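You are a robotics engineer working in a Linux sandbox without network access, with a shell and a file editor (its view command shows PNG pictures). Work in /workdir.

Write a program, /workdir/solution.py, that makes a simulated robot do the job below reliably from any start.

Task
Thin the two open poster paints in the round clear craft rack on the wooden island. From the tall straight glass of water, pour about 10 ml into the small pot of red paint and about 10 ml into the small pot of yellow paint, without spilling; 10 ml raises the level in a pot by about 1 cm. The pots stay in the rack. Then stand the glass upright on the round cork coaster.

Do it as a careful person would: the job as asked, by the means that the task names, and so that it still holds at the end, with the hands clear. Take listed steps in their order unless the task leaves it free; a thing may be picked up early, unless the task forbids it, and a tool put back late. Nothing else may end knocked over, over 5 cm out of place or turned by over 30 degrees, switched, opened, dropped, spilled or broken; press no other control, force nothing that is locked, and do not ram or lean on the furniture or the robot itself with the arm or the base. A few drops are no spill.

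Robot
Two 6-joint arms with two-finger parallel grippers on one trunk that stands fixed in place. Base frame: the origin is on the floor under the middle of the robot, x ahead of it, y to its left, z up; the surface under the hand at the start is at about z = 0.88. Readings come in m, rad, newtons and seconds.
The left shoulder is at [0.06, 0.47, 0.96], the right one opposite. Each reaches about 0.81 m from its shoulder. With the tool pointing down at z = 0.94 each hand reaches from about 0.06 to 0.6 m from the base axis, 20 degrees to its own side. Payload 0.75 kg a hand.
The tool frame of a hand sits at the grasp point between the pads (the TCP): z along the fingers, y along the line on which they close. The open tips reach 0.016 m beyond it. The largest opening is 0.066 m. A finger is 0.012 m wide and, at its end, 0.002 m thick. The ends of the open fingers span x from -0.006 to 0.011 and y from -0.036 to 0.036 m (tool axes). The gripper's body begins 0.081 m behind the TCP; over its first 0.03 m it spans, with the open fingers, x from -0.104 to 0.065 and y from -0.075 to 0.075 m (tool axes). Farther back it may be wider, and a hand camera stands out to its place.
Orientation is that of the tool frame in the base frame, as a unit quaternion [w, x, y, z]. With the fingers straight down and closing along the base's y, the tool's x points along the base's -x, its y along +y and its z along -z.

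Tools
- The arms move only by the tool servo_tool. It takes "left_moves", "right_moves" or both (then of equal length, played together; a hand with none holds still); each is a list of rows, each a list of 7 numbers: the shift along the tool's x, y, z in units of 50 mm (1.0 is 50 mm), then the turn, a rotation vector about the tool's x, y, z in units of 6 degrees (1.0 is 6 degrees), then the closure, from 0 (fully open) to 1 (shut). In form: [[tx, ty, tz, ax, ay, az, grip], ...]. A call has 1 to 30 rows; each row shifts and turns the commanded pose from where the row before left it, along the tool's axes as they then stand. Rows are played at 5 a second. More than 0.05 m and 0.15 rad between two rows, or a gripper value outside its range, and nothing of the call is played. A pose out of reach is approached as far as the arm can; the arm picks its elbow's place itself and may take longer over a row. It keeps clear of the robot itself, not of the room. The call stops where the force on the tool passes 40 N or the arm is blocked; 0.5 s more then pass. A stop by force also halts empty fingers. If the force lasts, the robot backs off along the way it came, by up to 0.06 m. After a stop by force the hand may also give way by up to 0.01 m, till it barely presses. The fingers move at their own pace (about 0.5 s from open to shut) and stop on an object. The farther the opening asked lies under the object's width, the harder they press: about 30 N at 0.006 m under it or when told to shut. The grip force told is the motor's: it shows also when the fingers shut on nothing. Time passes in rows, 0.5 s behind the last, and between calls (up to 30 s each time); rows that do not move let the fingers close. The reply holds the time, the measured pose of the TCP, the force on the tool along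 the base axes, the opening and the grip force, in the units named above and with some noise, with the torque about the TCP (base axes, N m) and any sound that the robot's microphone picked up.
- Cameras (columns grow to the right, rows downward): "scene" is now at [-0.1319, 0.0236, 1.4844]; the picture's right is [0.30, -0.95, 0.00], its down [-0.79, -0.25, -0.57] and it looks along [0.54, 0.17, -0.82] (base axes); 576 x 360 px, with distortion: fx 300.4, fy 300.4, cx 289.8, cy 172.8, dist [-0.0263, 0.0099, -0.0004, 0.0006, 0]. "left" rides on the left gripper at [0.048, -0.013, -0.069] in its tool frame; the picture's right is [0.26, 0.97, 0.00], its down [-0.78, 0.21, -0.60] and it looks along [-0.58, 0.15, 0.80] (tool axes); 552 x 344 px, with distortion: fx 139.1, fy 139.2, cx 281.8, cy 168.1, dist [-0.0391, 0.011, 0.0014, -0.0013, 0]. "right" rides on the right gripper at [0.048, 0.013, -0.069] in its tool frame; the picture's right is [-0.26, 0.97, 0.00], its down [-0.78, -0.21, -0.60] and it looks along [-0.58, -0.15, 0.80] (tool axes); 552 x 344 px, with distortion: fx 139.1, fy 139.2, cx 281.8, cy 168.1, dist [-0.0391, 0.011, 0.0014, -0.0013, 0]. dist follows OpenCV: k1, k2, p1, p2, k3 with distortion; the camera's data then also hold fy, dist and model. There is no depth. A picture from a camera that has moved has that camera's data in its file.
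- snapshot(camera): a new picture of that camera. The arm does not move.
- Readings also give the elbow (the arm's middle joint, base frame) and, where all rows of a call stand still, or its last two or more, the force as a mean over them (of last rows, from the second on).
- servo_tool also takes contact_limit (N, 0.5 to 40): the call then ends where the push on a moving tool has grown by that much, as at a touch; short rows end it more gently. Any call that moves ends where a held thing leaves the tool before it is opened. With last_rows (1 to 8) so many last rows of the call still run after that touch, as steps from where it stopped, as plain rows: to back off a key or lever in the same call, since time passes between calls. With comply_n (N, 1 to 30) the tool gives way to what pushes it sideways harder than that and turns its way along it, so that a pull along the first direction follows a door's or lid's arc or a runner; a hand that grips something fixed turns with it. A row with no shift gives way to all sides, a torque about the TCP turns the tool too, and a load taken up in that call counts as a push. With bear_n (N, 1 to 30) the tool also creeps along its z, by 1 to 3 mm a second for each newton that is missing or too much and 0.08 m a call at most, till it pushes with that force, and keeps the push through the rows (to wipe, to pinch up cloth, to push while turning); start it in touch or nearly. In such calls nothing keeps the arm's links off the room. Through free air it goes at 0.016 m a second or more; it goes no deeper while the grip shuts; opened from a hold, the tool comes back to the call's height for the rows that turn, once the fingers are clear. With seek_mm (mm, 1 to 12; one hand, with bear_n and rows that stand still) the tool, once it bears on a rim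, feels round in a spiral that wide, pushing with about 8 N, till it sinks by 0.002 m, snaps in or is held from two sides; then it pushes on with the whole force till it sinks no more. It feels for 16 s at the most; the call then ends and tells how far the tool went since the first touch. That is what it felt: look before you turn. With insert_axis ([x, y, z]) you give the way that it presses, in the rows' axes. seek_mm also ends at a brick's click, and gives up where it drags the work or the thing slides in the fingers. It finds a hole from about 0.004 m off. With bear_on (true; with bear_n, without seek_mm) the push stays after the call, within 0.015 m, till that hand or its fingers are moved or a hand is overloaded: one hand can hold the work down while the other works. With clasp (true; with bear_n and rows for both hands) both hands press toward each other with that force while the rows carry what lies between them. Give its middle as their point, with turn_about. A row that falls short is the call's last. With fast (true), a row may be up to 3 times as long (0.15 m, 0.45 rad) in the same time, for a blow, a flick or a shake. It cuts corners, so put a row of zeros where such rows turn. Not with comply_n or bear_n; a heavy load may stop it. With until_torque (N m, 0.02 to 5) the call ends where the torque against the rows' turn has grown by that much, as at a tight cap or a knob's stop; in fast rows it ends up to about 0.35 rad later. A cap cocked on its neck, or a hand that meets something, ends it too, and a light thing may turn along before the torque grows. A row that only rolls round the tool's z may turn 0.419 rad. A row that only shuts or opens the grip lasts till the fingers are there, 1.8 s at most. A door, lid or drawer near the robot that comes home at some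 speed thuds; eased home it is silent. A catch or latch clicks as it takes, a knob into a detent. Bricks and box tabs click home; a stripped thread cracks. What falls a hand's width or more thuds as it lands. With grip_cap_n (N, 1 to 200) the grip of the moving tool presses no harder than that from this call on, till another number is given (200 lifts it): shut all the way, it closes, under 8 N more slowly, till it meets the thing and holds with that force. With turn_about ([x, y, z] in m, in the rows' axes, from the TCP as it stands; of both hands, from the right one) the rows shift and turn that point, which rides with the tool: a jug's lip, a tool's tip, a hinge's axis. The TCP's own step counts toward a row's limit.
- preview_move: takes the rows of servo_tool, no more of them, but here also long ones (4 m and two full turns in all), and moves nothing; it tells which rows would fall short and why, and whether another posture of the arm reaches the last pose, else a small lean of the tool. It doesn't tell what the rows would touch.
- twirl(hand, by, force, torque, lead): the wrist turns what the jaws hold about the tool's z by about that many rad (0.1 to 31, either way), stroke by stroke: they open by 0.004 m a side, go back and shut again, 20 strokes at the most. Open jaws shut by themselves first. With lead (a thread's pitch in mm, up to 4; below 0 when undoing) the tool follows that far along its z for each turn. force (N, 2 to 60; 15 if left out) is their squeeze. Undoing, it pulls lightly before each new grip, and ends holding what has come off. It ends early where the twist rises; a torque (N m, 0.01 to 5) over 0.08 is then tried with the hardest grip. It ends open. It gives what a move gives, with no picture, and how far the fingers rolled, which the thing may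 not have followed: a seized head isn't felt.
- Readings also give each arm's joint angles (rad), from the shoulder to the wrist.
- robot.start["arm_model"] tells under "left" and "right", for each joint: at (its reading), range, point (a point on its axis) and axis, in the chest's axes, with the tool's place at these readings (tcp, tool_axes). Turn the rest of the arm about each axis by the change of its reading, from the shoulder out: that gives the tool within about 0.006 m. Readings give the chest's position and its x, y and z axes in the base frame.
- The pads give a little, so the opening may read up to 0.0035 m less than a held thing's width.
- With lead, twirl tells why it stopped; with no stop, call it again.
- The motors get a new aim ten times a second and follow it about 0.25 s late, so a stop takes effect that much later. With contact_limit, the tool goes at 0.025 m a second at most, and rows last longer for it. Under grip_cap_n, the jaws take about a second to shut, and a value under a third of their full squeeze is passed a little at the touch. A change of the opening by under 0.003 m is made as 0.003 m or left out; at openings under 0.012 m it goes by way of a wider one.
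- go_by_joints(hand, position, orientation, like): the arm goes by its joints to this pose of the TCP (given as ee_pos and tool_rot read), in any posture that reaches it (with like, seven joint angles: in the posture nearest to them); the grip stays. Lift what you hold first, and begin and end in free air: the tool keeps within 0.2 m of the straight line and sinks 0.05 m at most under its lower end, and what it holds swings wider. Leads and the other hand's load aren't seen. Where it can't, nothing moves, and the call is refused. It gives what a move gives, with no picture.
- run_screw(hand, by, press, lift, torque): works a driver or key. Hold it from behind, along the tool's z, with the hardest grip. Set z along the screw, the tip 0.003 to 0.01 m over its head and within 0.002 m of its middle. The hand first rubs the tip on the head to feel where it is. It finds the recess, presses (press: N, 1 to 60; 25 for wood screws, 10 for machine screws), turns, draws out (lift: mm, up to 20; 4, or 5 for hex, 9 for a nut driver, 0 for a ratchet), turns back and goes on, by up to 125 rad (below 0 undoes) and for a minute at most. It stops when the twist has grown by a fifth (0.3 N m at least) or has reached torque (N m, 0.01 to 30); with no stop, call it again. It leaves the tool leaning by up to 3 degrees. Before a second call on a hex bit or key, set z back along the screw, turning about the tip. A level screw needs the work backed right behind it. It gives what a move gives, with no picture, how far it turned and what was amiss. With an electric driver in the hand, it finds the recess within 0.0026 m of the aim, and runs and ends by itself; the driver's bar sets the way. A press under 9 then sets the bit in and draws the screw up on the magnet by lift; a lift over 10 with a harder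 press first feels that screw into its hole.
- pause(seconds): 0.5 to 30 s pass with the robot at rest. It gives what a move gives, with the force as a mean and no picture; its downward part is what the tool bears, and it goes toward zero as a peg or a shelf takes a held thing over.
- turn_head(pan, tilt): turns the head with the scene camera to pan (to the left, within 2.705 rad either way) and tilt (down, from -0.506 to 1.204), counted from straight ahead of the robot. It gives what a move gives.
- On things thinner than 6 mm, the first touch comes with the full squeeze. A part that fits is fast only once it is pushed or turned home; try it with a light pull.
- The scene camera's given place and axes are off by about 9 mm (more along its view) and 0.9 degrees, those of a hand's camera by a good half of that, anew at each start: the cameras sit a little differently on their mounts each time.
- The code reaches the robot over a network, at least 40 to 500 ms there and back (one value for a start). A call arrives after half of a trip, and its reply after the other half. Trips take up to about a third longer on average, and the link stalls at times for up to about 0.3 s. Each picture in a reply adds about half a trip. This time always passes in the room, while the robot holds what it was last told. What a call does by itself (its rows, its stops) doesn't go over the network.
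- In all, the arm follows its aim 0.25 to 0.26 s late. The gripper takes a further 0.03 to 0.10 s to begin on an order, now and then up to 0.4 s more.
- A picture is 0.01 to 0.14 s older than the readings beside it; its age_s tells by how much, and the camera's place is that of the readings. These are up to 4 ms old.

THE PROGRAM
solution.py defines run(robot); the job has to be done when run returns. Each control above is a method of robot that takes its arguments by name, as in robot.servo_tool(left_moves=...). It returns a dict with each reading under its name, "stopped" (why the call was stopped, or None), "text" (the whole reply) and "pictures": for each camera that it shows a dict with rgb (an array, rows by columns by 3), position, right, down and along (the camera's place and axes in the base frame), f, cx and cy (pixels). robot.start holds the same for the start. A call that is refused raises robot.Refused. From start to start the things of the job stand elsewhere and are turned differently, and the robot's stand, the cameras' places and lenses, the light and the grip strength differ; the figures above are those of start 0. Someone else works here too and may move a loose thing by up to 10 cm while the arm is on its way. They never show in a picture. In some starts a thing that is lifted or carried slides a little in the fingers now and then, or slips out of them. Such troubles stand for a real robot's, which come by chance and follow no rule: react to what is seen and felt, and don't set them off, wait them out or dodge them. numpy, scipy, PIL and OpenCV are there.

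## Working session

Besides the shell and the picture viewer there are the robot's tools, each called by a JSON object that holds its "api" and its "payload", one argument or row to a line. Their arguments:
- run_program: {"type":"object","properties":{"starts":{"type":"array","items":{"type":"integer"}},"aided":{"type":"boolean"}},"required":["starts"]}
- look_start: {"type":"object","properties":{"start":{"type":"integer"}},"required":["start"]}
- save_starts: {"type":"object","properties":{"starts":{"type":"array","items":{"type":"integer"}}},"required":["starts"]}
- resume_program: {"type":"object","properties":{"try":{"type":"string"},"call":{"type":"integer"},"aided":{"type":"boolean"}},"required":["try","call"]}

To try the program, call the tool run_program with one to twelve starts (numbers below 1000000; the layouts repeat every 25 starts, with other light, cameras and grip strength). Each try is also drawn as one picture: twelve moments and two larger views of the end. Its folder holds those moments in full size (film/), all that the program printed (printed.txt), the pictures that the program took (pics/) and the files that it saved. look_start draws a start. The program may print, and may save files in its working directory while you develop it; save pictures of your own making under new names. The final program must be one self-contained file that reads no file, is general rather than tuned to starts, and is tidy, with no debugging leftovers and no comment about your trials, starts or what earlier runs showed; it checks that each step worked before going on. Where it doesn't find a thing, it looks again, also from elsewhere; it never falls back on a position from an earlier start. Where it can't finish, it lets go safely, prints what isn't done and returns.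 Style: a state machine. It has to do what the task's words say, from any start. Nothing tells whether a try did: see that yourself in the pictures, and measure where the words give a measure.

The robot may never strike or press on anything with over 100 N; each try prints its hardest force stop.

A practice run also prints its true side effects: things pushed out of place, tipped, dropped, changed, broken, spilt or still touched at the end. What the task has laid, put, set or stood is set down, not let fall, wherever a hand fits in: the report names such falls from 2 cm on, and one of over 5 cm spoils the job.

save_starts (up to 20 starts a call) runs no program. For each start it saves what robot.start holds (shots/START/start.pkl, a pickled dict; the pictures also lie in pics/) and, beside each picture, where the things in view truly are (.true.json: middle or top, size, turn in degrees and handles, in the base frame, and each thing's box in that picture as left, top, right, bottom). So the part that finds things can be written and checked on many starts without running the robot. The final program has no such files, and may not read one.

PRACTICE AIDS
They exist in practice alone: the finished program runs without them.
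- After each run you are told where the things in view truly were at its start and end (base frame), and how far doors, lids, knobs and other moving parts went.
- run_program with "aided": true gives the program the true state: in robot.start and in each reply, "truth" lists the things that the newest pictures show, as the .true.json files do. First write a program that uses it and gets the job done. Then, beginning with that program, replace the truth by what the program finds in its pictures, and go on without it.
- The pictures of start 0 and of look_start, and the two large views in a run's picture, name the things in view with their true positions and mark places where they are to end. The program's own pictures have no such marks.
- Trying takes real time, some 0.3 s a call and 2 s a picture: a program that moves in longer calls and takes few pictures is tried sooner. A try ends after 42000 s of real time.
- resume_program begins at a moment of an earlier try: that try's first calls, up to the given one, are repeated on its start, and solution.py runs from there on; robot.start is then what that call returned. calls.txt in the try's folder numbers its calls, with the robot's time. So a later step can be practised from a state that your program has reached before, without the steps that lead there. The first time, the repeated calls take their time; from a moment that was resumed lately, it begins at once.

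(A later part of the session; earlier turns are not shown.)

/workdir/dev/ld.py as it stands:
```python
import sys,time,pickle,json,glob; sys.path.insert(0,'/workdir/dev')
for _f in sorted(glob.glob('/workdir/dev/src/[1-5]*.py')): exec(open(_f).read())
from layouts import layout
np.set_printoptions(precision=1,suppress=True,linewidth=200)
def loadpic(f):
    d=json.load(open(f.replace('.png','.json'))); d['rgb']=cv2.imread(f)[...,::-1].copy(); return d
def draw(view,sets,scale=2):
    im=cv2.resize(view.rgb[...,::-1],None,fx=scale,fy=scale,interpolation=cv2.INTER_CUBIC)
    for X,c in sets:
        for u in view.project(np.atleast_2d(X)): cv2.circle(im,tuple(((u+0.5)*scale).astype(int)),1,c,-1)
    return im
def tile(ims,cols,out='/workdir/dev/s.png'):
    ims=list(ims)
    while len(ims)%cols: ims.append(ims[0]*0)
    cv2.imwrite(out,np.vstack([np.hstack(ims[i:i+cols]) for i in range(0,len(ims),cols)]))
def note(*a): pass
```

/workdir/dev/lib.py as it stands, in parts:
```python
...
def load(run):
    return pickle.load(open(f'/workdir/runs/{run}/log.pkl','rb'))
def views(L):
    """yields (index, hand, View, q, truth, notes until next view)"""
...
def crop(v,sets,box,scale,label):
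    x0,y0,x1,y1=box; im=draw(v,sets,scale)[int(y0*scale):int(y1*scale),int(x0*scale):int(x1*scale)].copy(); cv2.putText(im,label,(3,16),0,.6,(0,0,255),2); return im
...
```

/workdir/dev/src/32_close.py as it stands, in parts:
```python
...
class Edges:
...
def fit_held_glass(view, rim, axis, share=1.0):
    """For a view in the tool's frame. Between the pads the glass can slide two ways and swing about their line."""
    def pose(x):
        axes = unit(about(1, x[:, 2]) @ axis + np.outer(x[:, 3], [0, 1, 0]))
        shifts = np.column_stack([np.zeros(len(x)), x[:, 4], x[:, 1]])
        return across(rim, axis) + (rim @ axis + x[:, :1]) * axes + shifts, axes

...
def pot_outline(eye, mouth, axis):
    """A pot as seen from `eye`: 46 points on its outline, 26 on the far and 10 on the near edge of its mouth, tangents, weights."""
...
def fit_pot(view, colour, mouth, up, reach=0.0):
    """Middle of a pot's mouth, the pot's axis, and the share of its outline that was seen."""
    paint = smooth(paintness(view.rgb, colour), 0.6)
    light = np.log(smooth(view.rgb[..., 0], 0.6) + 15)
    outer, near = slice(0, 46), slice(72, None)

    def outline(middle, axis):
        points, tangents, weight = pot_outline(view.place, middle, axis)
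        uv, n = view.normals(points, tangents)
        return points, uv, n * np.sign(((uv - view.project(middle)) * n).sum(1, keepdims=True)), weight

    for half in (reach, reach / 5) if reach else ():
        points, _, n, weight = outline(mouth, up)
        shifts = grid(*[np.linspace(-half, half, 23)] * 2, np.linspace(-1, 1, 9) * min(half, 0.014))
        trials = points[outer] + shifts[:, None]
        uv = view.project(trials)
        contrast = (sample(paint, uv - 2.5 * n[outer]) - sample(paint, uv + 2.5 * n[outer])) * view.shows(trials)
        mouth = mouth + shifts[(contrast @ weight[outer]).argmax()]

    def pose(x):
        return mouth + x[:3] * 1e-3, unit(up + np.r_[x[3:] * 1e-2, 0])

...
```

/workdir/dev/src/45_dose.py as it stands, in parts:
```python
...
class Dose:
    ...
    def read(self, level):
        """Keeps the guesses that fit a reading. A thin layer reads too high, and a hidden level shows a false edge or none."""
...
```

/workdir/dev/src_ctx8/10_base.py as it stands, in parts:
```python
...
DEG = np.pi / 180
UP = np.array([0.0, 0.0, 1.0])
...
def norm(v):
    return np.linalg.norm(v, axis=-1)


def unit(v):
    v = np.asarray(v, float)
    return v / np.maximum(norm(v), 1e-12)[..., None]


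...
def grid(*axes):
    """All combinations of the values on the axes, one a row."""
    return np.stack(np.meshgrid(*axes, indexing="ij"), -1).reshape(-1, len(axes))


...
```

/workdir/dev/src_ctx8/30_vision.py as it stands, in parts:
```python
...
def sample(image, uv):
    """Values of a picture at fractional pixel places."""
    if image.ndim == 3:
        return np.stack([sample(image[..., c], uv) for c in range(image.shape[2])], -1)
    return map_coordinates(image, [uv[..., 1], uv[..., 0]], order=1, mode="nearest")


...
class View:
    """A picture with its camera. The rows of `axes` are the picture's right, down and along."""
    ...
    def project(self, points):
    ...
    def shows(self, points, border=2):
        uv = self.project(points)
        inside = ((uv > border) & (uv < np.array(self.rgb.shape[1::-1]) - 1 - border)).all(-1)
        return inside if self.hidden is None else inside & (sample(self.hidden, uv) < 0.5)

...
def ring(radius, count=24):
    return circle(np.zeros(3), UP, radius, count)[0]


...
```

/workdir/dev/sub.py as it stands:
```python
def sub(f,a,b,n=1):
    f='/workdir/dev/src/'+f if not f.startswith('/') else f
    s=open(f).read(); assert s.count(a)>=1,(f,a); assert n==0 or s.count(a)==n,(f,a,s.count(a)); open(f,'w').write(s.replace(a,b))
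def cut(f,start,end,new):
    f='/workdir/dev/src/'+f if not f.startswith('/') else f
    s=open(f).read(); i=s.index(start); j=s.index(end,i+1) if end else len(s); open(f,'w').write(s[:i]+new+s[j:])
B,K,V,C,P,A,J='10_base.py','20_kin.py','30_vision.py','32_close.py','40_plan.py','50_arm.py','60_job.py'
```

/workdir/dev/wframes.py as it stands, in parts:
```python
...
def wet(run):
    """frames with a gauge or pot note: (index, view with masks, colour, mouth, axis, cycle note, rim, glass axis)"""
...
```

View /workdir/dev/s.png

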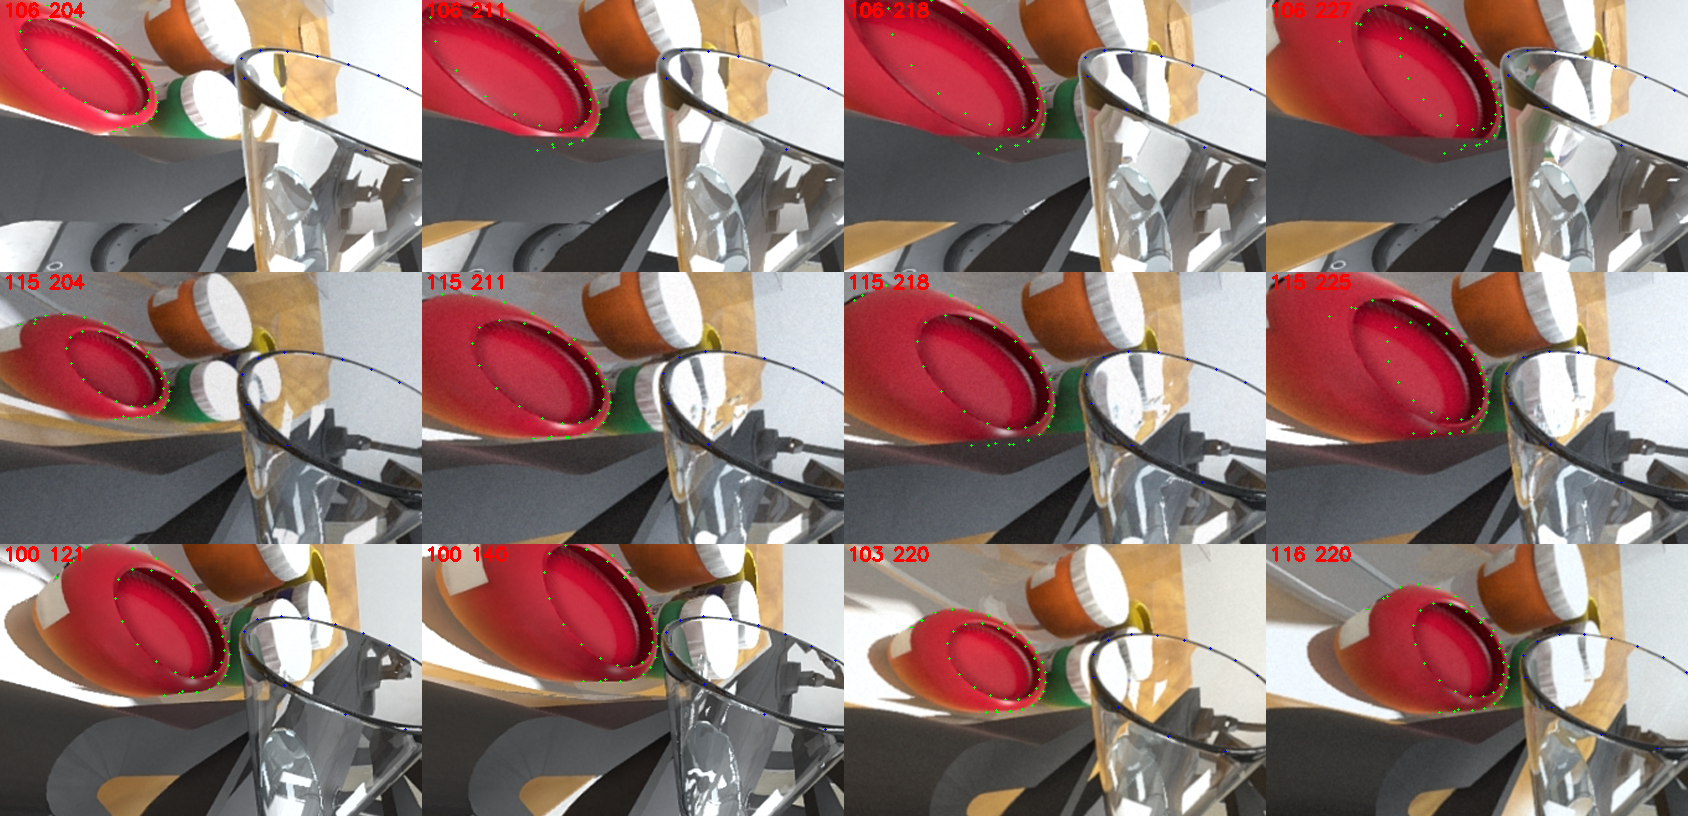

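```bash
cd /workdir/dev; cat > potset.py <<'E'
# collects sequences of pot frames (aim + gauge) into potset.pkl
__name__="lib"; exec(open("/workdir/dev/gtest.py").read())
out=[]
for r in sorted(sum((glob.glob('/workdir/runs/%s*/log.pkl'%p) for p in sys.argv[1:]),[])):
    run=r.split('/')[-2]; L=load(run); A={f['i']:f for f in wet(run)}; seq=None; mounts={}
    for i,e in enumerate(L,1):
        if e[0]=='note':
            n=e[1]
            if n[0]=='mount': mounts[n[1]]=n[2]
            if n[0]=='play': hand=n[1]
            if n[0]=='STATE' and n[1]=='aim': seq=dict(run=run,fr=[]); out.append(seq)
            if n[0]=='way': seq['way']=n[1:4]
        if i in A and seq is not None:
            f=A[i]; v=f['v']; seq['fr'].append((v.picture,v.place,v.axes,v.hidden>0.5,f['kind'],f['m'],f['ax'],f['seen'],i)); seq['colour']=f['colour']; seq['mount']=mounts[hand]; seq['hand']=hand
out=[s for s in out if len(s['fr'])>2]
pickle.dump(out,open('/workdir/dev/potset.pkl','wb'))
for s in out:
    p,pl,ax,h,k,m,a,sn,i=s['fr'][min(4,len(s['fr'])-1)]; v=View(p,pl,ax,h.astype(np.float32)); pts=pot_outline(pl,m,a)[0]
    print(s['run'][4:],s['hand'][0],s['colour'][0],'way',np.round(s['way'],3)[1:]*[1,1e3],'f %.0f'%p['f'],np.round(s['mount']),'dist %.0f'%(norm(m-pl)*1e3),'top %.0f'%v.project(pts[46:])[:,1].min(),'vis %.2f'%v.shows(pts).mean(),'seen',' '.join('%d'%(f[7]*10) for f in s['fr']))
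E
python potset.py 022 024
```

```text
start1 l r way [-70.  15.] f 139 [ 44. -10. -67.] dist 84 top 19 vis 0.63 seen 8 7 6 5 5 4 4 4 2 3 3
start1 r y way [80. 15.] f 139 [ 49.   9. -67.] dist 83 top 46 vis 0.78 seen 6 5 6 6 5 6 6 6 6 5 6 4 4
start12 r r way [75. 18.] f 139 [ 47.  11. -72.] dist 86 top 25 vis 0.87 seen 8 5 5 5 6 5 5 4 3 3 2
start12 r y way [75. 15.] f 139 [ 47.  11. -72.] dist 85 top 28 vis 0.85 seen 7 6 5 6 7 7 7 6 6 5 5
start24 l r way [-80.  24.] f 139 [ 50. -15. -68.] dist 82 top 52 vis 0.83 seen 8 5 5 5 6 6 6 5 5 4 4
start24 l y way [-70.  18.] f 139 [ 50. -15. -68.] dist 79 top 51 vis 0.85 seen 9 6 6 6 7 6 7 6 7 6 5 5 3 3
start4 r r way [75. 18.] f 139 [ 51.   9. -70.] dist 81 top 43 vis 0.73 seen 8 6 5 5 5 6 5 5 4 5 5 4
start4 r y way [75. 18.] f 139 [ 51.   9. -70.] dist 81 top 43 vis 0.67 seen 8 5 6 5 5 5 5 5 5 5 4 4 4 2
start7 l r way [-70.  18.] f 139 [ 46. -20. -74.] dist 85 top 51 vis 0.82 seen 6 5 5 5 5 5 5 4 5
start7 r y way [75. 15.] f 139 [ 54.   8. -73.] dist 86 top 51 vis 0.84 seen 7 6 7 6 7 7 5 5 5 5 5 6
start8 r r way [75. 18.] f 139 [ 44.   7. -69.] dist 88 top 37 vis 0.73 seen 8 5 5 5 5 5 4 4 4 3 4 3 3 3
start8 r y way [75. 15.] f 139 [ 44.   7. -69.] dist 85 top 3 vis 0.60 seen 5 4 5 6 5 4 4 4 4 4 3 3
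start100 l r way [-70.  18.] f 139 [ 45. -11. -70.] dist 87 top 4 vis 0.79 seen 8 8 7 6 6 5 6 6 5 5 5 4
start100 r y way [75. 15.] f 139 [ 48.  13. -71.] dist 83 top 13 vis 0.66 seen 7 7 6 6 5 5 5 5 5 4 4 3 3
start102 l r way [-70.  18.] f 139 [ 42. -14. -64.] dist 72 top -11 vis 0.59 seen 6 7 6 3 4 4 4 4 4 4 4 4 4 4 4 5 4 4 5 4 4
start103 l r way [-70.  18.] f 139 [ 49. -12. -70.] dist 88 top 46 vis 0.79 seen 8 7 7 6 6 7 7 7 7 6 6 7 7 6
start103 r y way [75. 18.] f 139 [ 45.  17. -66.] dist 74 top 18 vis 0.74 seen 8 5 6 6 5 6 6 5 5 5 4 4 4
start105 l r way [-75.  18.] f 139 [ 48. -15. -69.] dist 82 top 40 vis 0.87 seen 8 7 6 6 6 6 6 5 5 5
start105 r y way [75. 18.] f 139 [ 43.   7. -67.] dist 84 top 13 vis 0.61 seen 6 5 6 5 4 5 5 4 3 2 2
start106 l r way [-75.  18.] f 139 [ 37. -12. -64.] dist 90 top 21 vis 0.67 seen 5 3 3 2
start106 l r way [-75.  18.] f 139 [ 37. -12. -64.] dist 93 top 16 vis 0.57 seen 4 3 3 2
start106 l r way [-75.  18.] f 139 [ 37. -12. -64.] dist 93 top 14 vis 0.61 seen 4 3 3 3
start106 l r way [-75.  18.] f 139 [ 37. -12. -64.] dist 92 top 12 vis 0.60 seen 4 4 3 2
start106 l r way [-75.  18.] f 139 [ 37. -12. -64.] dist 104 top 24 vis 0.68 seen 4 4 3
start106 l r way [-75.  18.] f 139 [ 37. -12. -64.] dist 78 top -30 vis 0.40 seen 4 4 3 3 3
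start106 l r way [-75.  18.] f 139 [ 37. -12. -64.] dist 86 top 5 vis 0.51 seen 4 4 3 2
start106 l r way [-75.  18.] f 139 [ 37. -12. -64.] dist 86 top 10 vis 0.59 seen 4 3 3 2
start110 l r way [-70.  18.] f 139 [ 48. -10. -70.] dist 88 top 36 vis 0.85 seen 8 7 7 6 6 7 6 6 6 5 6 5 3
start110 r y way [75. 15.] f 139 [ 49.  10. -69.] dist 83 top 28 vis 0.96 seen 7 7 7 7 6 6 7 7 7 6 6 4
start113 l r way [-70.  18.] f 139 [ 44. -15. -64.] dist 76 top 23 vis 0.74 seen 8 7 5 5 5 5
start113 l r way [-70.  18.] f 139 [ 44. -15. -64.] dist 72 top 41 vis 0.66 seen 8 6 5 5 4 4
start113 l r way [-70.  18.] f 139 [ 44. -15. -64.] dist 77 top 26 vis 0.84 seen 8 7 6 5 6 5 5 4 3 3
start113 r y way [75. 18.] f 139 [ 51.  10. -66.] dist 81 top 35 vis 0.88 seen 6 7 6 7 7 7 6 6 6 6 5 5 4
start114 l r way [-70.  15.] f 139 [ 51. -12. -74.] dist 92 top 53 vis 0.84 seen 8 6 6 7 6 6 5 6 5 5 5 5 5
start114 r y way [75. 18.] f 139 [ 53.  17. -72.] dist 82 top 52 vis 0.91 seen 6 7 6 6 6 7 6 6 6 5 4 4
start115 l r way [-75.  18.] f 139 [ 42. -13. -61.] dist 80 top 32 vis 0.66 seen 7 6 5 4 1
start115 l r way [-70.  18.] f 139 [ 42. -13. -61.] dist 77 top 20 vis 0.66 seen 9 5 5 4 4 3 3 3 3 3 2 2 1
start115 l r way [-70.  18.] f 139 [ 42. -13. -61.] dist 76 top 47 vis 0.59 seen 5 2 1
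start115 l r way [-70.  18.] f 139 [ 42. -13. -61.] dist 73 top 28 vis 0.56 seen 5 3 3 2 1
start115 l r way [-70.  18.] f 139 [ 42. -13. -61.] dist 79 top 36 vis 0.63 seen 6 4 4 3 1
start115 l r way [-70.  21.] f 139 [ 42. -13. -61.] dist 69 top 15 vis 0.48 seen 6 4 3 3 3 3 2
start115 r y way [75. 15.] f 139 [ 50.  13. -73.] dist 83 top 48 vis 0.87 seen 7 7 6 6 6 6 7 6 5 5 5 3
start116 l r way [-70.  18.] f 139 [ 48. -15. -70.] dist 86 top 36 vis 0.89 seen 7 7 7 7 6 7 7 6 5 6 5 4
start116 r y way [75. 18.] f 139 [ 47.  16. -82.] dist 91 top 59 vis 0.83 seen 7 5 6 5 6 6 6 6 6 5 5 5 2
```

```bash
cd /workdir/dev; grep -n "def paintness" -A12 src/30_vision.py; python - <<'E'
exec(open('sub.py').read())
cut(C,'    for half in (reach, reach / 5) if reach else ():','    def pose(x):\n        return mouth + x[:3]','''    expected = mouth
    for half in (reach, reach / 3, reach / 9) if reach else ():
        points, uv, n, weight = outline(mouth, up)
        shifts = grid(*[np.linspace(-half, half, 15)] * 2, np.linspace(-1, 1, 11) * min(half, 0.014))
        step = n * max(2.0, 30 * half / norm(mouth - view.place))
        uv = view.project(points + shifts[:, None])
        fits = np.hstack([sample(paint, uv[:, outer] - step[outer]) - sample(paint, uv[:, outer] + step[outer]),
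                          np.tanh((sample(light, uv[:, far] + unit(n[far])) - sample(light, uv[:, far] - step[far])) / 0.4)])
        fits = np.where(view.shows(points + shifts[:, None])[:, :far.stop], fits, 0.3) @ weight[:far.stop] / far.stop
        mouth = mouth + shifts[(fits - 0.04 * (norm(mouth + shifts - expected) / reach) ** 2).argmax()]

''')
sub(C,'outer, near = slice(0, 46), slice(72, None)','outer, far, near = slice(0, 46), slice(46, 72), slice(72, None)')
E
cat > ptest2.py <<'E'
exec(open('/workdir/dev/lib.py').read())
S=pickle.load(open('/workdir/dev/potset.pkl','rb'))
def V(f): return View(f[0],f[1],f[2],f[3].astype(np.float32))
def track(s,rng=None):
    mouth=s['fr'][0][5]+(0 if rng is None else rng.normal(0,.004,3)); up=UP; out=[]
    for k,f in enumerate(s['fr']):
        v=V(f)
        if f[4]=='pot': mouth,ax,seen=fit_pot(v,s['colour'],mouth+(0 if rng is None else rng.normal(0,.0015,3)),up,.015 if k==0 else .008); up=unit(up+.4*(ax-up))
        else: mouth,ax,seen=fit_pot(v,s['colour'],mouth,up)
        out.append((mouth,ax,seen))
    return out
if __name__=='__main__':
  t=time.time(); n=0
  for j,s in enumerate(S):
    if len(sys.argv)>1 and not any(a in s['run'] for a in sys.argv[1:]): continue
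    o=track(s); o2=track(s,np.random.default_rng(j)); n+=2*len(o); M=np.array([x[0] for x in o]); M2=np.array([x[0] for x in o2])
    print(j,s['run'][9:],s['colour'][0],'step %.0f'%(norm(np.diff(M,axis=0)).max()*1e3),'vs old %.0f'%(norm(M-np.array([f[5] for f in s['fr']])).max()*1e3),'rep %.0f'%(norm(M-M2).max()*1e3),'seen',''.join('%d'%(x[2]*10) for x in o),''.join('%d'%(f[7]*10) for f in s['fr']))
  print((time.time()-t)/n)
E
python ptest2.py
```

```text
80:def paintness(rgb, colour):
81-    """How much each pixel has the colour of a paint, from 0 to 1."""
82-    r, g, b = np.moveaxis(rgb.astype(np.float32), -1, 0)
83-    excess = r - g - np.maximum(g - b, 0) if colour == "red" else g - b - 1.5 * np.abs(0.86 * r - g)
84-    return np.clip(excess / (r + 15), 0, 1)
85-
86-
87-def paleness(view, centre=WORK_MIDDLE, reach=0.3):
88-    """How much paler than the table's wood each pixel is: about 0 for wood, 0.5 for cork, 1 for grey."""
89-    r, g, b = np.moveaxis(smooth(view.rgb, 0.7) + 6, -1, 0)
90-    blueness = np.log(b / r)
91-    spots = centre + grid(*[np.linspace(-reach, reach, 40)] * 2, [0.0])
92-    values = view.read(blueness, spots[view.shows(spots)])
0 1 r step 2 vs old 0 rep 1 seen 87645444233 87655444233
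1 1 y step 2 vs old 1 rep 0 seen 6556666665644 6566566665644
2 12 r step 3 vs old 0 rep 1 seen 85556554332 85556554332
3 12 y step 2 vs old 0 rep 0 seen 76567776655 76567776655
4 24 r step 3 vs old 0 rep 0 seen 85556665544 85556665544
5 24 y step 4 vs old 0 rep 0 seen 86667776765533 96667676765533
6 4 r step 2 vs old 1 rep 0 seen 865556654445 865556554554
7 4 y step 5 vs old 1 rep 0 seen 85655565554442 85655555554442
8 7 r step 5 vs old 0 rep 0 seen 755555545 655555545
9 7 y step 4 vs old 0 rep 0 seen 777677555555 767677555556
10 8 r step 4 vs old 0 rep 0 seen 85545544434333 85555544434333
11 8 y step 7 vs old 0 rep 0 seen 545554444433 545654444433
12 100 r step 2 vs old 0 rep 0 seen 887665665554 887665665554
13 100 y step 4 vs old 0 rep 0 seen 7766555555433 7766555554433
14 102 r step 3 vs old 12 rep 0 seen 677645444444444544554 676344444444444544544
15 103 r step 3 vs old 0 rep 0 seen 87765777666776 87766777766776
16 103 y step 4 vs old 0 rep 0 seen 8566566555444 8566566555444
17 105 r step 2 vs old 0 rep 0 seen 8766666555 8766666555
18 105 y step 3 vs old 1 rep 0 seen 65654544322 65654554322
19 106 r step 6 vs old 19 rep 0 seen 5333 5332
20 106 r step 4 vs old 22 rep 3 seen 4333 4332
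21 106 r step 2 vs old 23 rep 0 seen 4333 4333
22 106 r step 4 vs old 19 rep 3 seen 4333 4432
23 106 r step 2 vs old 25 rep 0 seen 443 443
24 106 r step 2 vs old 8 rep 1 seen 43332 44333
25 106 r step 2 vs old 18 rep 2 seen 4433 4432
26 106 r step 12 vs old 23 rep 7 seen 4333 4332
27 110 r step 3 vs old 0 rep 0 seen 8776677665653 8776676665653
28 110 y step 2 vs old 0 rep 0 seen 777766777664 777766777664
29 113 r step 5 vs old 0 rep 0 seen 876555 875555
30 113 r step 3 vs old 0 rep 0 seen 865544 865544
31 113 r step 4 vs old 0 rep 0 seen 8765655433 8765655433
32 113 y step 2 vs old 0 rep 0 seen 6767777666554 6767776666554
33 114 r step 2 vs old 0 rep 0 seen 8667665555555 8667665655555
34 114 y step 1 vs old 0 rep 0 seen 676667666544 676667666544
35 115 r step 8 vs old 14 rep 0 seen 75553 76541
36 115 r step 2 vs old 3 rep 1 seen 9553444433222 9554433333221
37 115 r step 3 vs old 13 rep 1 seen 431 521
38 115 r step 3 vs old 13 rep 2 seen 52222 53321
39 115 r step 2 vs old 10 rep 1 seen 64333 64431
40 115 r step 4 vs old 8 rep 1 seen 6433322 6433332
41 115 y step 4 vs old 0 rep 0 seen 776666765553 776666765553
42 116 r step 3 vs old 0 rep 0 seen 777667765654 777767765654
43 116 y step 2 vs old 1 rep 0 seen 7565666665552 7565666665552
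0.10391162855680598
```

```bash
cd /workdir/dev; cat > pshow.py <<'E'
__name__='x'; exec(open('/workdir/dev/ptest2.py').read())
sc=float(sys.argv[1]); ims=[]
for a in sys.argv[2:]:
    j,ks=a.split(':'); s=S[int(j)]; o=track(s)
    for k in map(int,ks.split(',')):
        v=V(s['fr'][k]); m,ax,sn=o[k]; P=pot_outline(v.place,m,ax)[0]; ok=v.shows(P)
        ims.append(crop(v,[(P[ok],(0,255,0))]+([(P[~ok],(255,0,0))] if (~ok).any() else []),(20,0,260,160),sc,'%s:%d %.2f'%(j,k,sn)))
tile(ims,int(1700/240/sc))
E
python pshow.py 1.76 14:3,7,14 19:2,3 24:4 35:3,4 36:9,12 37:2 38:3
```

```text
(no output)
```

View /workdir/dev/s.png

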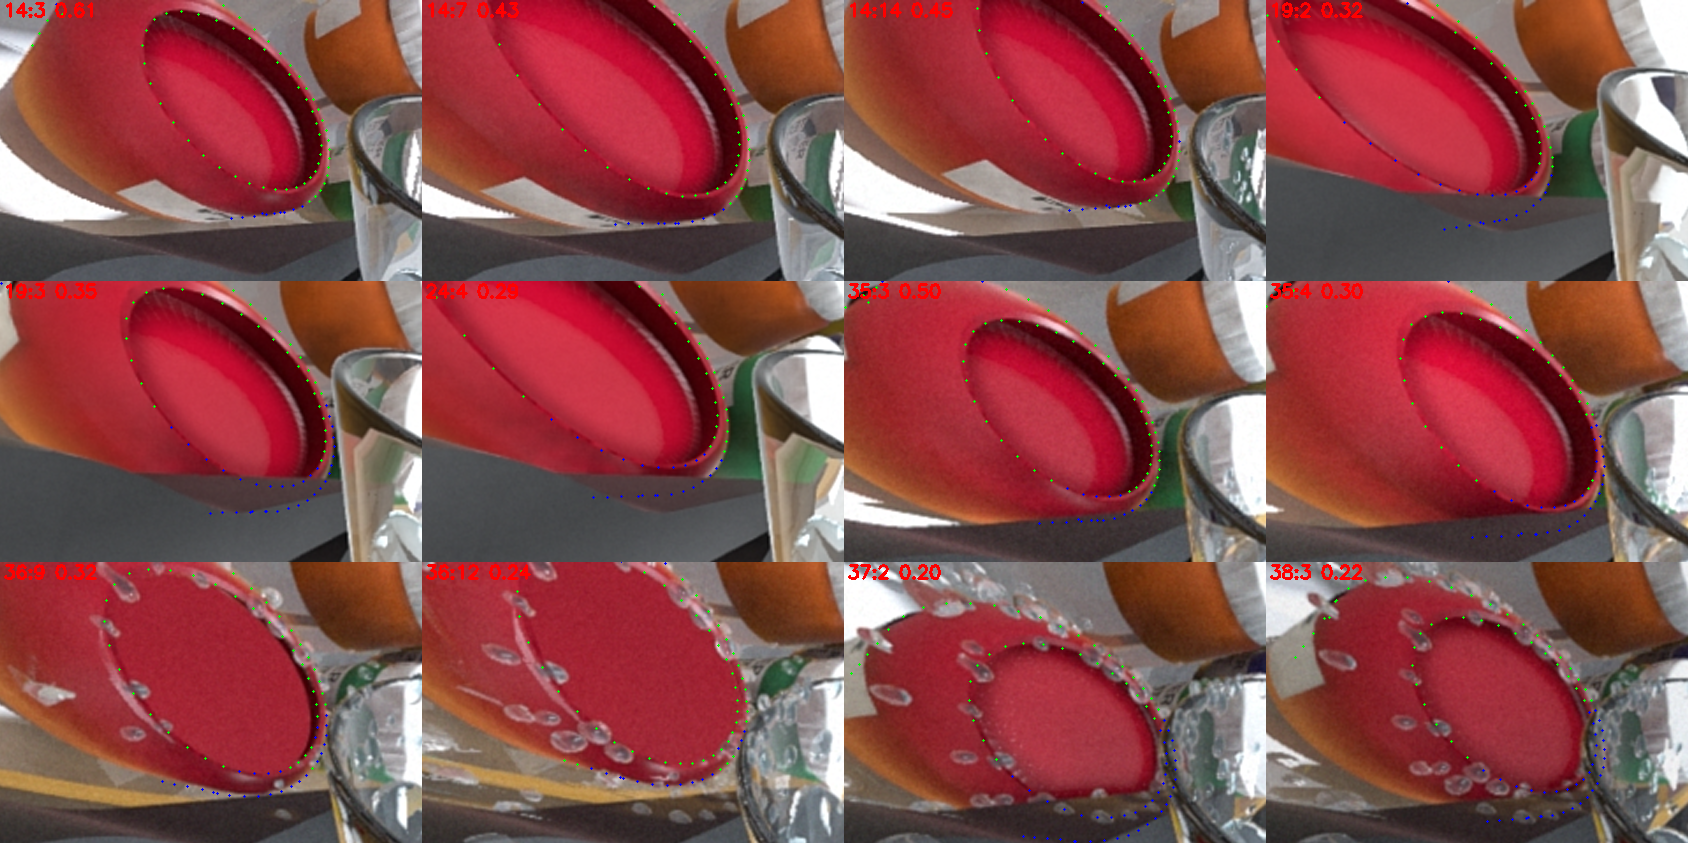

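```bash
cd /workdir/dev; awk '/STATE stand_aside/{n++} n>=1{print} /TROUBLE/{exit}' ../runs/024_start102/say.txt | tail -32 | cut -c1-175; grep -n "relay" ../runs/024_start1*/say.txt | cut -c9-100
```

```text
 208.0 2614 #331 STATE stand_aside
 208.0 2614 #332 relay [0.334 0.012 0.867] 0.025 41
 208.0 2614 #333 route left [ 1.346  0.082  1.815 -1.323  0.908 -0.438] [array([ 1.279,  0.181,  1.66 , -1.198,  0.804, -1.611])]
 214.2 2630 #335 play left 21 [ 1.278  0.18   1.656 -1.189  0.801 -1.614] [ 4.61  -3.168 13.747  3.025  5.782  6.329] 0.059 None
 214.2 2633 #338 hold [ 33.681   0.562 -21.813] [ 51.541   0.573 -25.021] 0.683
 218.6 2641 #340 play left 13 [ 1.251  0.25   1.794 -1.375  0.696 -1.323] [ 3.457 -2.248 -1.206  7.658  2.815 -3.784] 0.059 None
 220.4 2645 #342 play left 5 [ 1.25   0.264  1.815 -1.408  0.691 -1.272] [ 1.304 -6.28   0.452 13.685  1.216 -8.123] 0.059 None
 221.8 2649 #344 play left 3 [ 1.25   0.267  1.824 -1.438  0.689 -1.243] [  1.304 -13.093   1.418   5.166   1.678  -6.942] 0.059 None
 221.8 2649 #345 lower [ 0.671  1.211 16.945] False
 223.2 2652 #347 play left 3 [ 1.25   0.271  1.826 -1.463  0.689 -1.227] [  1.304 -19.212  -4.227   1.705   3.75  -18.783] 0.059 None
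 223.2 2652 #348 lower [ 1.419  0.166 16.812] True
 225.1 2673 #350 play left 4 [ 1.251  0.281  1.827 -1.463  0.689 -1.21 ] [ 2.304 -9.212 -3.227  1.705  3.75  -1.783] 0.066 None
 230.0 2720 #352 play left 20 [ 1.398  0.106  1.967 -1.377  0.824 -1.236] [ -1.005  22.717  -0.185 -11.428   0.201  13.932] 0.066 None
 230.0 2736 #355 rim [ 343.139   32.789 1037.993] [ 0.128 -1.345] 0.186 False
 230.0 2736 #356 TROUBLE the glass does not stand where it was seen
024_start100/say.txt:123: 128.9 1171 #206 relay [ 0.371 -0.052  0.876] 0.024 26
024_start102/say.txt:199: 208.0 2614 #332 relay [0.334 0.012 0.867] 0.025 41
024_start103/say.txt:47:  57.8  130 #86 relay [ 0.387 -0.104  0.878] 0.019 57
024_start103/say.txt:196: 207.4 1855 #337 relay [ 0.417 -0.105  0.887] 0.018 33
024_start105/say.txt:108: 114.6 1216 #182 relay [ 0.352 -0.09   0.879] 0.025 1
024_start106/say.txt:43:  47.0   95 #80 relay [ 0.465 -0.084  0.88 ] 0.009 12
024_start109/say.txt:41:  60.4  114 #74 relay [ 0.333 -0.134  0.876] 0.023 74
024_start110/say.txt:125: 110.1 1548 #207 relay [ 0.387 -0.1    0.886] 0.024 49
024_start113/say.txt:41:  52.9  108 #74 relay [ 0.381 -0.092  0.885] 0.021 86
024_start113/say.txt:185: 192.6  650 #321 relay [ 0.328 -0.092  0.86 ] 0.025 113
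024_start113/say.txt:302: 306.6 1602 #525 relay [ 0.293 -0.109  0.891] 0.03 113
024_start114/say.txt:124: 116.2 1284 #207 relay [ 0.437 -0.124  0.887] -1.0 41
024_start114/say.txt:135: 124.1 1308 #223 relay [ 0.396 -0.132  0.887] 0.024 80
024_start115/say.txt:42:  54.6  128 #76 relay [ 0.329 -0.084  0.885] 0.024 38
024_start115/say.txt:236: 233.1 2175 #405 relay [ 0.318 -0.103  0.872] 0.025 47
024_start115/say.txt:466: 448.4 3460 #802 relay [ 0.295 -0.11   0.887] 0.029 47
024_start116/say.txt:43:  47.8   99 #78 relay [ 0.323 -0.136  0.883] 0.024 43
024_start116/say.txt:178: 185.7 1312 #305 relay [ 0.313 -0.147  0.874] 0.025 82
```

View /workdir/runs/024_start102/film.png

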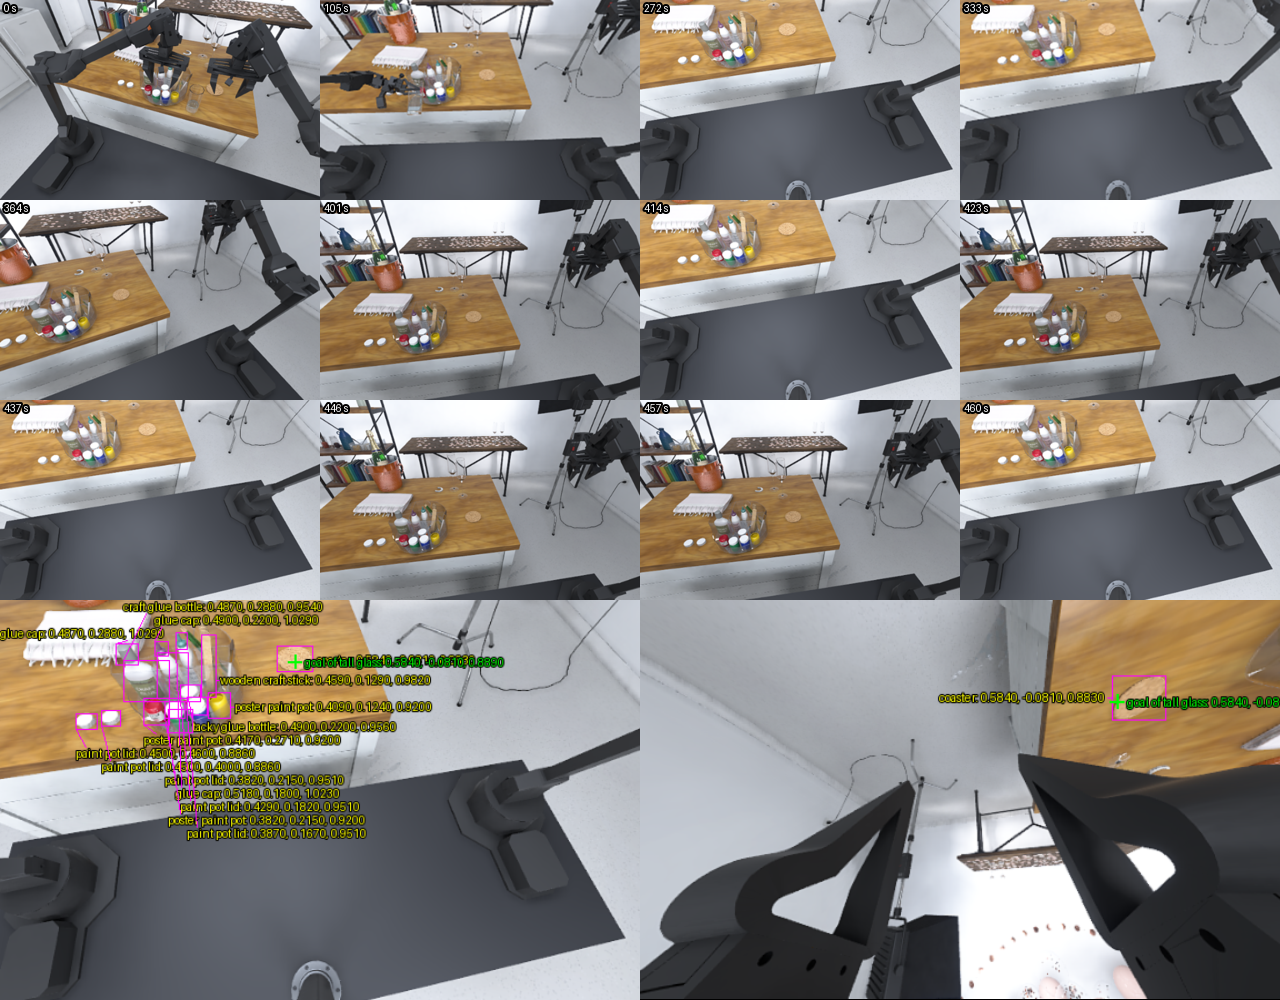

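```bash
cd /workdir/dev; grep "sight\|glass \[\|coaster from" ../runs/024_start102/say.txt | head -8 | cut -c1-120; sed -n 76,192p src/30_vision.py; python - <<'E'
exec(open('lib.py').read())
L=load('024_start102'); V=[v for v in views(L) if 330<v[0]<356]
ims=[draw(v[2],[(np.array([.334,.012,.884])+ring(.031),(0,255,0))],1.5) for v in V]; tile(ims,2)
E
```

```text
  12.8   16 #10 glass [0.393 0.029 0.88 ] 1.049
  12.8   17 #11 coaster from head [ 0.592 -0.077  0.886] 0.697
  29.7   45 #25 sight [ -7.791 -19.378  16.079] [-0.449  3.935] 0.633 True
  89.3  178 #101 sight pot [-39.113  -6.237 -14.337] 0.329
  89.3  178 #102 sight pot [-39.305  -5.289 -12.272] 0.329
  92.7  186 #108 sight pot [-41.245  -3.02  -10.769] 0.439
 208.0 2614 #329 sight pot [26.237 -7.501 10.766] 0.756
 251.5 2798 #373 glass [ 0.568 -0.089  0.88 ] 0.548

WORK_MIDDLE, WORK_REACH = np.array([0.48, -0.05, TABLE]), (0.32, 0.48)


def paintness(rgb, colour):
    """How much each pixel has the colour of a paint, from 0 to 1."""
    r, g, b = np.moveaxis(rgb.astype(np.float32), -1, 0)
    excess = r - g - np.maximum(g - b, 0) if colour == "red" else g - b - 1.5 * np.abs(0.86 * r - g)
    return np.clip(excess / (r + 15), 0, 1)


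def paleness(view, centre=WORK_MIDDLE, reach=0.3):
    """How much paler than the table's wood each pixel is: about 0 for wood, 0.5 for cork, 1 for grey."""
    r, g, b = np.moveaxis(smooth(view.rgb, 0.7) + 6, -1, 0)
    blueness = np.log(b / r)
    spots = centre + grid(*[np.linspace(-reach, reach, 40)] * 2, [0.0])
    values = view.read(blueness, spots[view.shows(spots)])
    wood = np.median(values[values < np.percentile(values, 10) + 0.35])
    return (blueness - wood) / max(-wood, 0.5)


def find_pot(view, colour, centre, reach):
    paint = smooth(paintness(view.rgb, colour), 0.6)
    inside, outside = np.vstack([ring(0.016, 12), ring(0.008, 4)]), ring(0.027)
    outside = outside[outside @ unit(across(centre - view.place, UP)) > -0.01]
    spot, score = best_spot(lambda s: view.read(paint, s[:, None] + inside).mean(1)
                            - view.read(paint, s[:, None] + outside).mean(1),
                            at_height(centre, POT_TOP - 0.004), reach, 0.006)
    return at_height(spot, POT_TOP), score


def find_rack_yaw(view, yellow):
    """The rack's turn, from the white lids of the closed pots beside the yellow one, and how clearly they show."""
    rgb = smooth(view.rgb, 0.6)
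    white = rgb.min(2) / np.percentile(rgb.min(2), 99)
    trials = grid(np.arange(-40, 40.1, 1) * DEG, *[np.arange(-0.003, 0.0031, 0.0015)] * 2)
    lids = (RACK_LIDS - RACK_YELLOW) @ np.swapaxes(about(2, trials[:, 0]), 1, 2) + at_height(yellow, LID_TOP)
    lids[..., :2] += trials[:, None, 1:]
    contrast = view.read(white, lids[:, :, None] + ring(0.0165)) - view.read(white, lids[:, :, None] + ring(0.0225))
    scores = contrast.mean((1, 2))
    return trials[scores.argmax(), 0], scores.max()


def find_rack(view):
    """The mouths of the two open pots and the rack's turn, or None."""
    red, red_score = find_pot(view, "red", WORK_MIDDLE, WORK_REACH)
    yellow, yellow_score = find_pot(view, "yellow", red, 0.18)
    if min(red_score, yellow_score) < 0.2 or not 0.1 < norm(red - yellow) < 0.18:
        return None
    yaw, lid_score = find_rack_yaw(view, yellow)
    note("rack", red_score, yellow_score, lid_score, yaw)
    return ({"red": red, "yellow": yellow}, yaw) if lid_score > 0.1 else None


def find_glass(view, pivot):
    """The foot of the standing glass, known by the grey water low down and the dark line of its rim, and a score."""
    pale = np.clip(paleness(view) / 0.5, 0, 1)
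    light = np.log(smooth(view.rgb.mean(2), 0.6) + 20)
    rim, tangents = circle(GLASS_HEIGHT * UP, UP, RIM_RADIUS, 20)
    arc = heading(np.linspace(-1.2, 1.2, 5))

    def zone(feet, radius, low, high):
        """Paleness on the near arc, the two sides and the far arc of a piece of upright cylinder."""
        away = unit(across(feet - view.place, UP))
        frames = np.stack([away, np.cross(UP, away), np.broadcast_to(UP, away.shape)], 1)
        side = np.outer(np.linspace(0.008, 0.04, 5), UP)
        outline = np.vstack([low * UP - radius * arc, side + [0, radius, 0], side - [0, radius, 0],
                             high * UP + radius * arc])
        return view.read(pale, feet[:, None] + outline @ frames).reshape(len(feet), 4, -1).mean(2)

    def rim_line(feet):
        uv, n = view.normals(feet[:, None] + rim, tangents)
        flanks = np.minimum(sample(light, uv + 2 * n), sample(light, uv - 2 * n))
        return np.tanh((flanks - sample(light, uv)) / 0.06).mean(1)

    def score(feet):
        inside, outside = zone(feet, 0.022, 0.008, 0.038), zone(feet, 0.038, 0.0, 0.06)
        scores = 0.5 * (inside.mean(1) + inside.min(1)) - outside.mean(1)
        scores *= view.shows(feet + 0.03 * UP) & (norm((feet - pivot)[:, :2]) > RACK_RADIUS + 0.02)
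        likely = scores > 0.25
        lines = [rim_line(feet[likely] + shift) for shift in grid(*[(-0.002, 0.002)] * 2, (-0.006, 0, 0.006))]
        scores[likely] += 0.3 * np.max(lines, 0)
        return scores

    return best_spot(score, WORK_MIDDLE, WORK_REACH, 0.005)


def water_shows(view, rim, axis):
    """Whether there is grey water where a glass with this rim would have it."""
    points = circle(rim - (GLASS_HEIGHT - 0.03) * axis, axis, 0.015, 12)[0]
    return np.median(view.read(paleness(view, at_height(rim, TABLE)), points)) > 0.25


def find_coaster(view, pivot):
    """The middle of the coaster's top, a disc of cork with wood round it, and the share of its edge that shows."""
    pale = smooth(paleness(view), 0.7)
    cork = np.clip(pale / 0.25, 0, 1) * np.clip((0.85 - pale) / 0.2, 0, 1)
    wood = np.clip(1 - pale / 0.25, 0, 1)

    def score(spots):
        middle, edge, beyond = (spots[:, None] + ring(r, 32) for r in (0.03, 0.046, 0.055))
        fits = view.read(cork, edge) * view.read(wood, beyond) * (1 - view.read(wood, middle))
        share = ((fits - view.read(wood, edge)) * (view.shows(beyond) & view.shows(edge))).mean(1)
        return share * (norm((spots - pivot)[:, :2]) > RACK_RADIUS + 0.02)

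    return best_spot(score, at_height(WORK_MIDDLE, COASTER_TOP), WORK_REACH, 0.006)


def bare_spots(view):
    """Places where the table is bare wood all round a standing glass."""
    wood = paleness(view) < 0.2
    spots = grid(np.arange(0.2, 0.66, 0.02), np.arange(-0.36, 0.3, 0.02), [TABLE])
    around = np.vstack([ring(0.02, 6), ring(0.04, 12), ring(0.06), [[-0.085, 0, 0]]])
    points = spots[:, None] + around
    return spots[((view.read(wood.astype(np.float32), points) > 0.5) & view.shows(points)).all(1)]
```

View /workdir/dev/s.png

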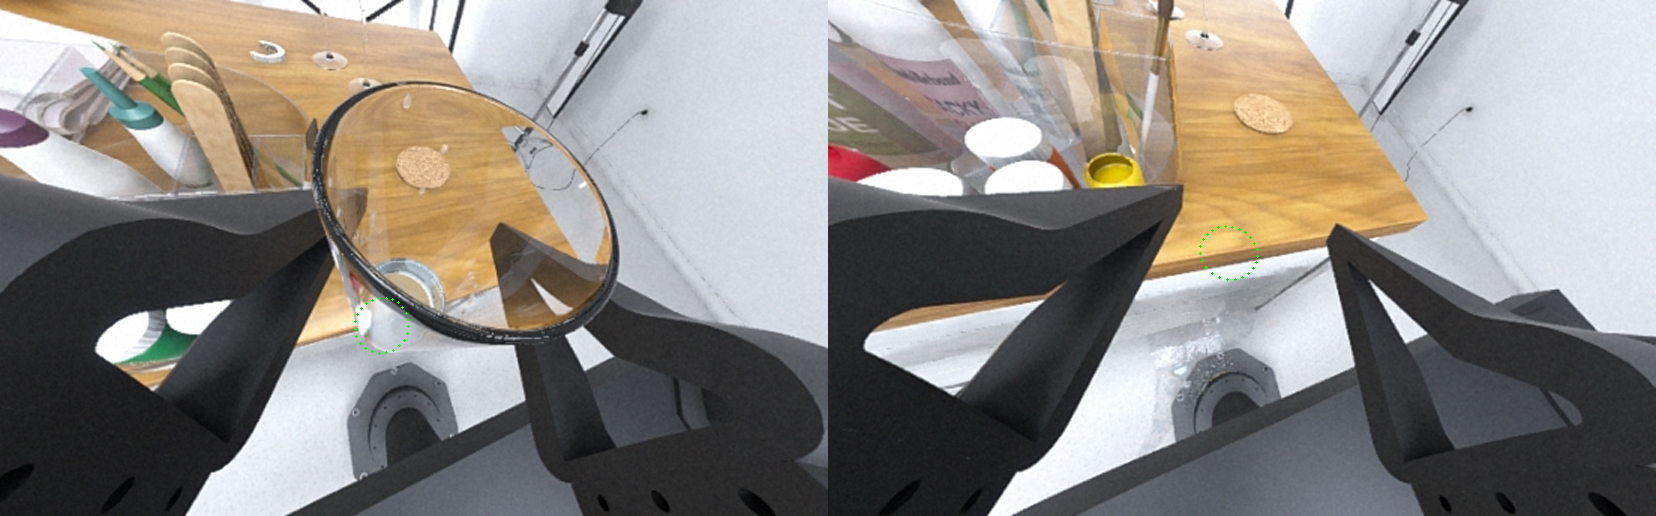

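```bash
cd /workdir/dev; for s in 103 116; do awk '/STATE set_on/{p=1} p{print} /placed/{exit}' ../runs/024_start$s/say.txt | grep -v "route\|play" | cut -c12-110; echo; done; grep -B4 "TROUBLE the lip" ../runs/024_start113/say.txt | grep "hold\|cycle" | cut -c12-140;  grep -B3 -A12 "TROUBLE no bare" ../runs/024_start114/say.txt | cut -c12-140 | grep -v play
```

```text
 #587 STATE set_on_coaster
 #597 hold [ 39.247  -0.52  -18.476] [ 56.276  -0.638 -10.741] 0.514
 #598 coaster [ 673.978 -219.686  895.472] 0.766
 #603 hold [ 39.234  -0.063 -18.734] [ 56.354  -0.531 -10.333] 0.481
 #604 coaster [ 671.478 -219.436  895.472] 0.736
 #607 hold [ 39.248  -0.301 -18.751] [ 56.3    -0.567 -10.62 ] 0.481
 #614 lower [ 0.238 -1.388 11.105] False
 #617 lower [ 0.255 -1.408  6.488] False
 #620 lower [-0.009 -1.464  0.688] False
 #623 lower [-0.52  -1.671 -6.49 ] False
 #626 lower [-0.098 -1.641 -8.273] False
 #629 lower [ 0.482 -1.38  -8.446] True
 #632 hold [ 39.351   1.397 -18.633] [56.521  0.549 -9.377] 0.477
 #633 coaster [ 667.728 -217.936  886.959] 0.618
 #634 touch [-5.057  1.975  0.   ]
 #641 rim [ 652.541 -228.773 1033.901] [-4.196 -2.089] 0.422 True
 #642 placed [10.25  3.75  0.  ] 0.734

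 #535 STATE set_on_coaster
 #545 hold [ 35.691  -0.992 -13.814] [ 56.114  -2.095 -11.384] 0.469
 #546 coaster [ 723.605 -265.27   892.909] 0.659
 #551 hold [ 35.54   -1.179 -13.266] [ 56.064  -2.006 -11.644] 0.479
 #552 coaster [ 722.605 -268.27   892.909] 0.696
 #555 hold [ 35.56   -0.959 -13.755] [ 56.081  -1.896 -11.581] 0.471
 #564 lower [ 1.436  0.205 11.671] False
 #567 lower [ 0.606 -0.023  4.881] False
 #570 lower [ 0.531 -0.207 -1.592] False
 #573 lower [ 1.065 -0.037 -1.517] False
 #576 lower [ 0.837  0.029 -1.282] True
 #579 hold [ 35.777  -0.994 -13.315] [ 56.13   -1.712 -11.372] 0.462
 #580 coaster [ 720.855 -269.77   891.435] 0.666
 #581 touch [-5.317 -1.899  0.   ]
 #588 rim [ 703.392 -284.    1040.079] [-2.979 -6.826] 0.423 True
 #589 placed [12.75  3.75  0.  ] 0.586

 #238 hold [ 31.651   0.517 -21.002] [ 53.133   1.796 -21.364] 0.628
 #240 cycle red 72.7 10.737 0.118 0.025 0.013 76.1 62.83 [-2.161  6.93  -0.667]
 #304 hold [ 30.691   0.47  -23.034] [ 52.331   1.411 -23.287] 0.656
 #306 cycle red 72.7 10.763 0.023 -0.035 0.003 76.279 65.217 [ 0.25  -0.016 -0.738]
 #205 STATE choose
 #206 STATE stand_aside
 #207 relay [ 0.437 -0.124  0.887] -1.0 41
 #208 TROUBLE no bare place on the table can be reached
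 #209 STATE recover
 #212 hold [ 37.028  -0.217 -10.968] [ 55.84   -0.057 -12.835] 0.594
 #213 STATE survey
 #214 route left [ 0.297  0.147  1.71  -1.902 -1.452 -0.831] [array([-0.494, -0.421,  2.134, -1.749, -1.077, -1.616])]
 #219 rack 0.594 0.413 0.355 0.017
 #220 coaster from head [ 0.633 -0.204  0.886] 0.676
 #221 STATE choose
 #222 STATE stand_aside
 #223 relay [ 0.396 -0.132  0.887] 0.024 80
 #224 route left [-0.508 -0.412  2.142 -1.74  -1.091 -1.614] [array([ 1.063,  0.246,  1.224, -1.143,  0.454, -1.58 ]), array([ 1.
```

```bash
cd /workdir/dev; python - <<'E'
exec(open('lib.py').read())
ims=[]
for run in('024_start103','024_start116'):
    L=load(run); V=[v for v in views(L) if any(n[0] in('coaster','placed') for n in v[5])]
    last=None
    for v in [V[0],V[-2],V[-1]]:
        c=[n for n in v[5] if n[0]=='coaster']; sets=[]
        if c: last=np.array(c[0][1])*1e-3; sets=[(last+ring(.05,36),(0,255,0))]
        else:
            r=[n for n in v[5] if n[0]=='rim'][0]; a=np.array(r[2])*DEG; ax=np.r_[a,np.sqrt(1-a@a)]; foot=np.array(r[1])*1e-3-.15*ax; p=np.array([n for n in v[5] if n[0]=='placed'][0][1])*1e-3
            last=foot+p; sets=[(last+ring(.05,36),(0,255,0)),(foot+ring(.031,24),(255,0,0))]
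        u=v[2].project(last); ims.append(cv2.resize(crop(v[2],sets,(u[0]-70,min(u[1],289)-55,u[0]+70,min(u[1],289)+55),4,str(v[0])),(560,440)))
tile(ims,3)
E
```

```text
(no output)
```

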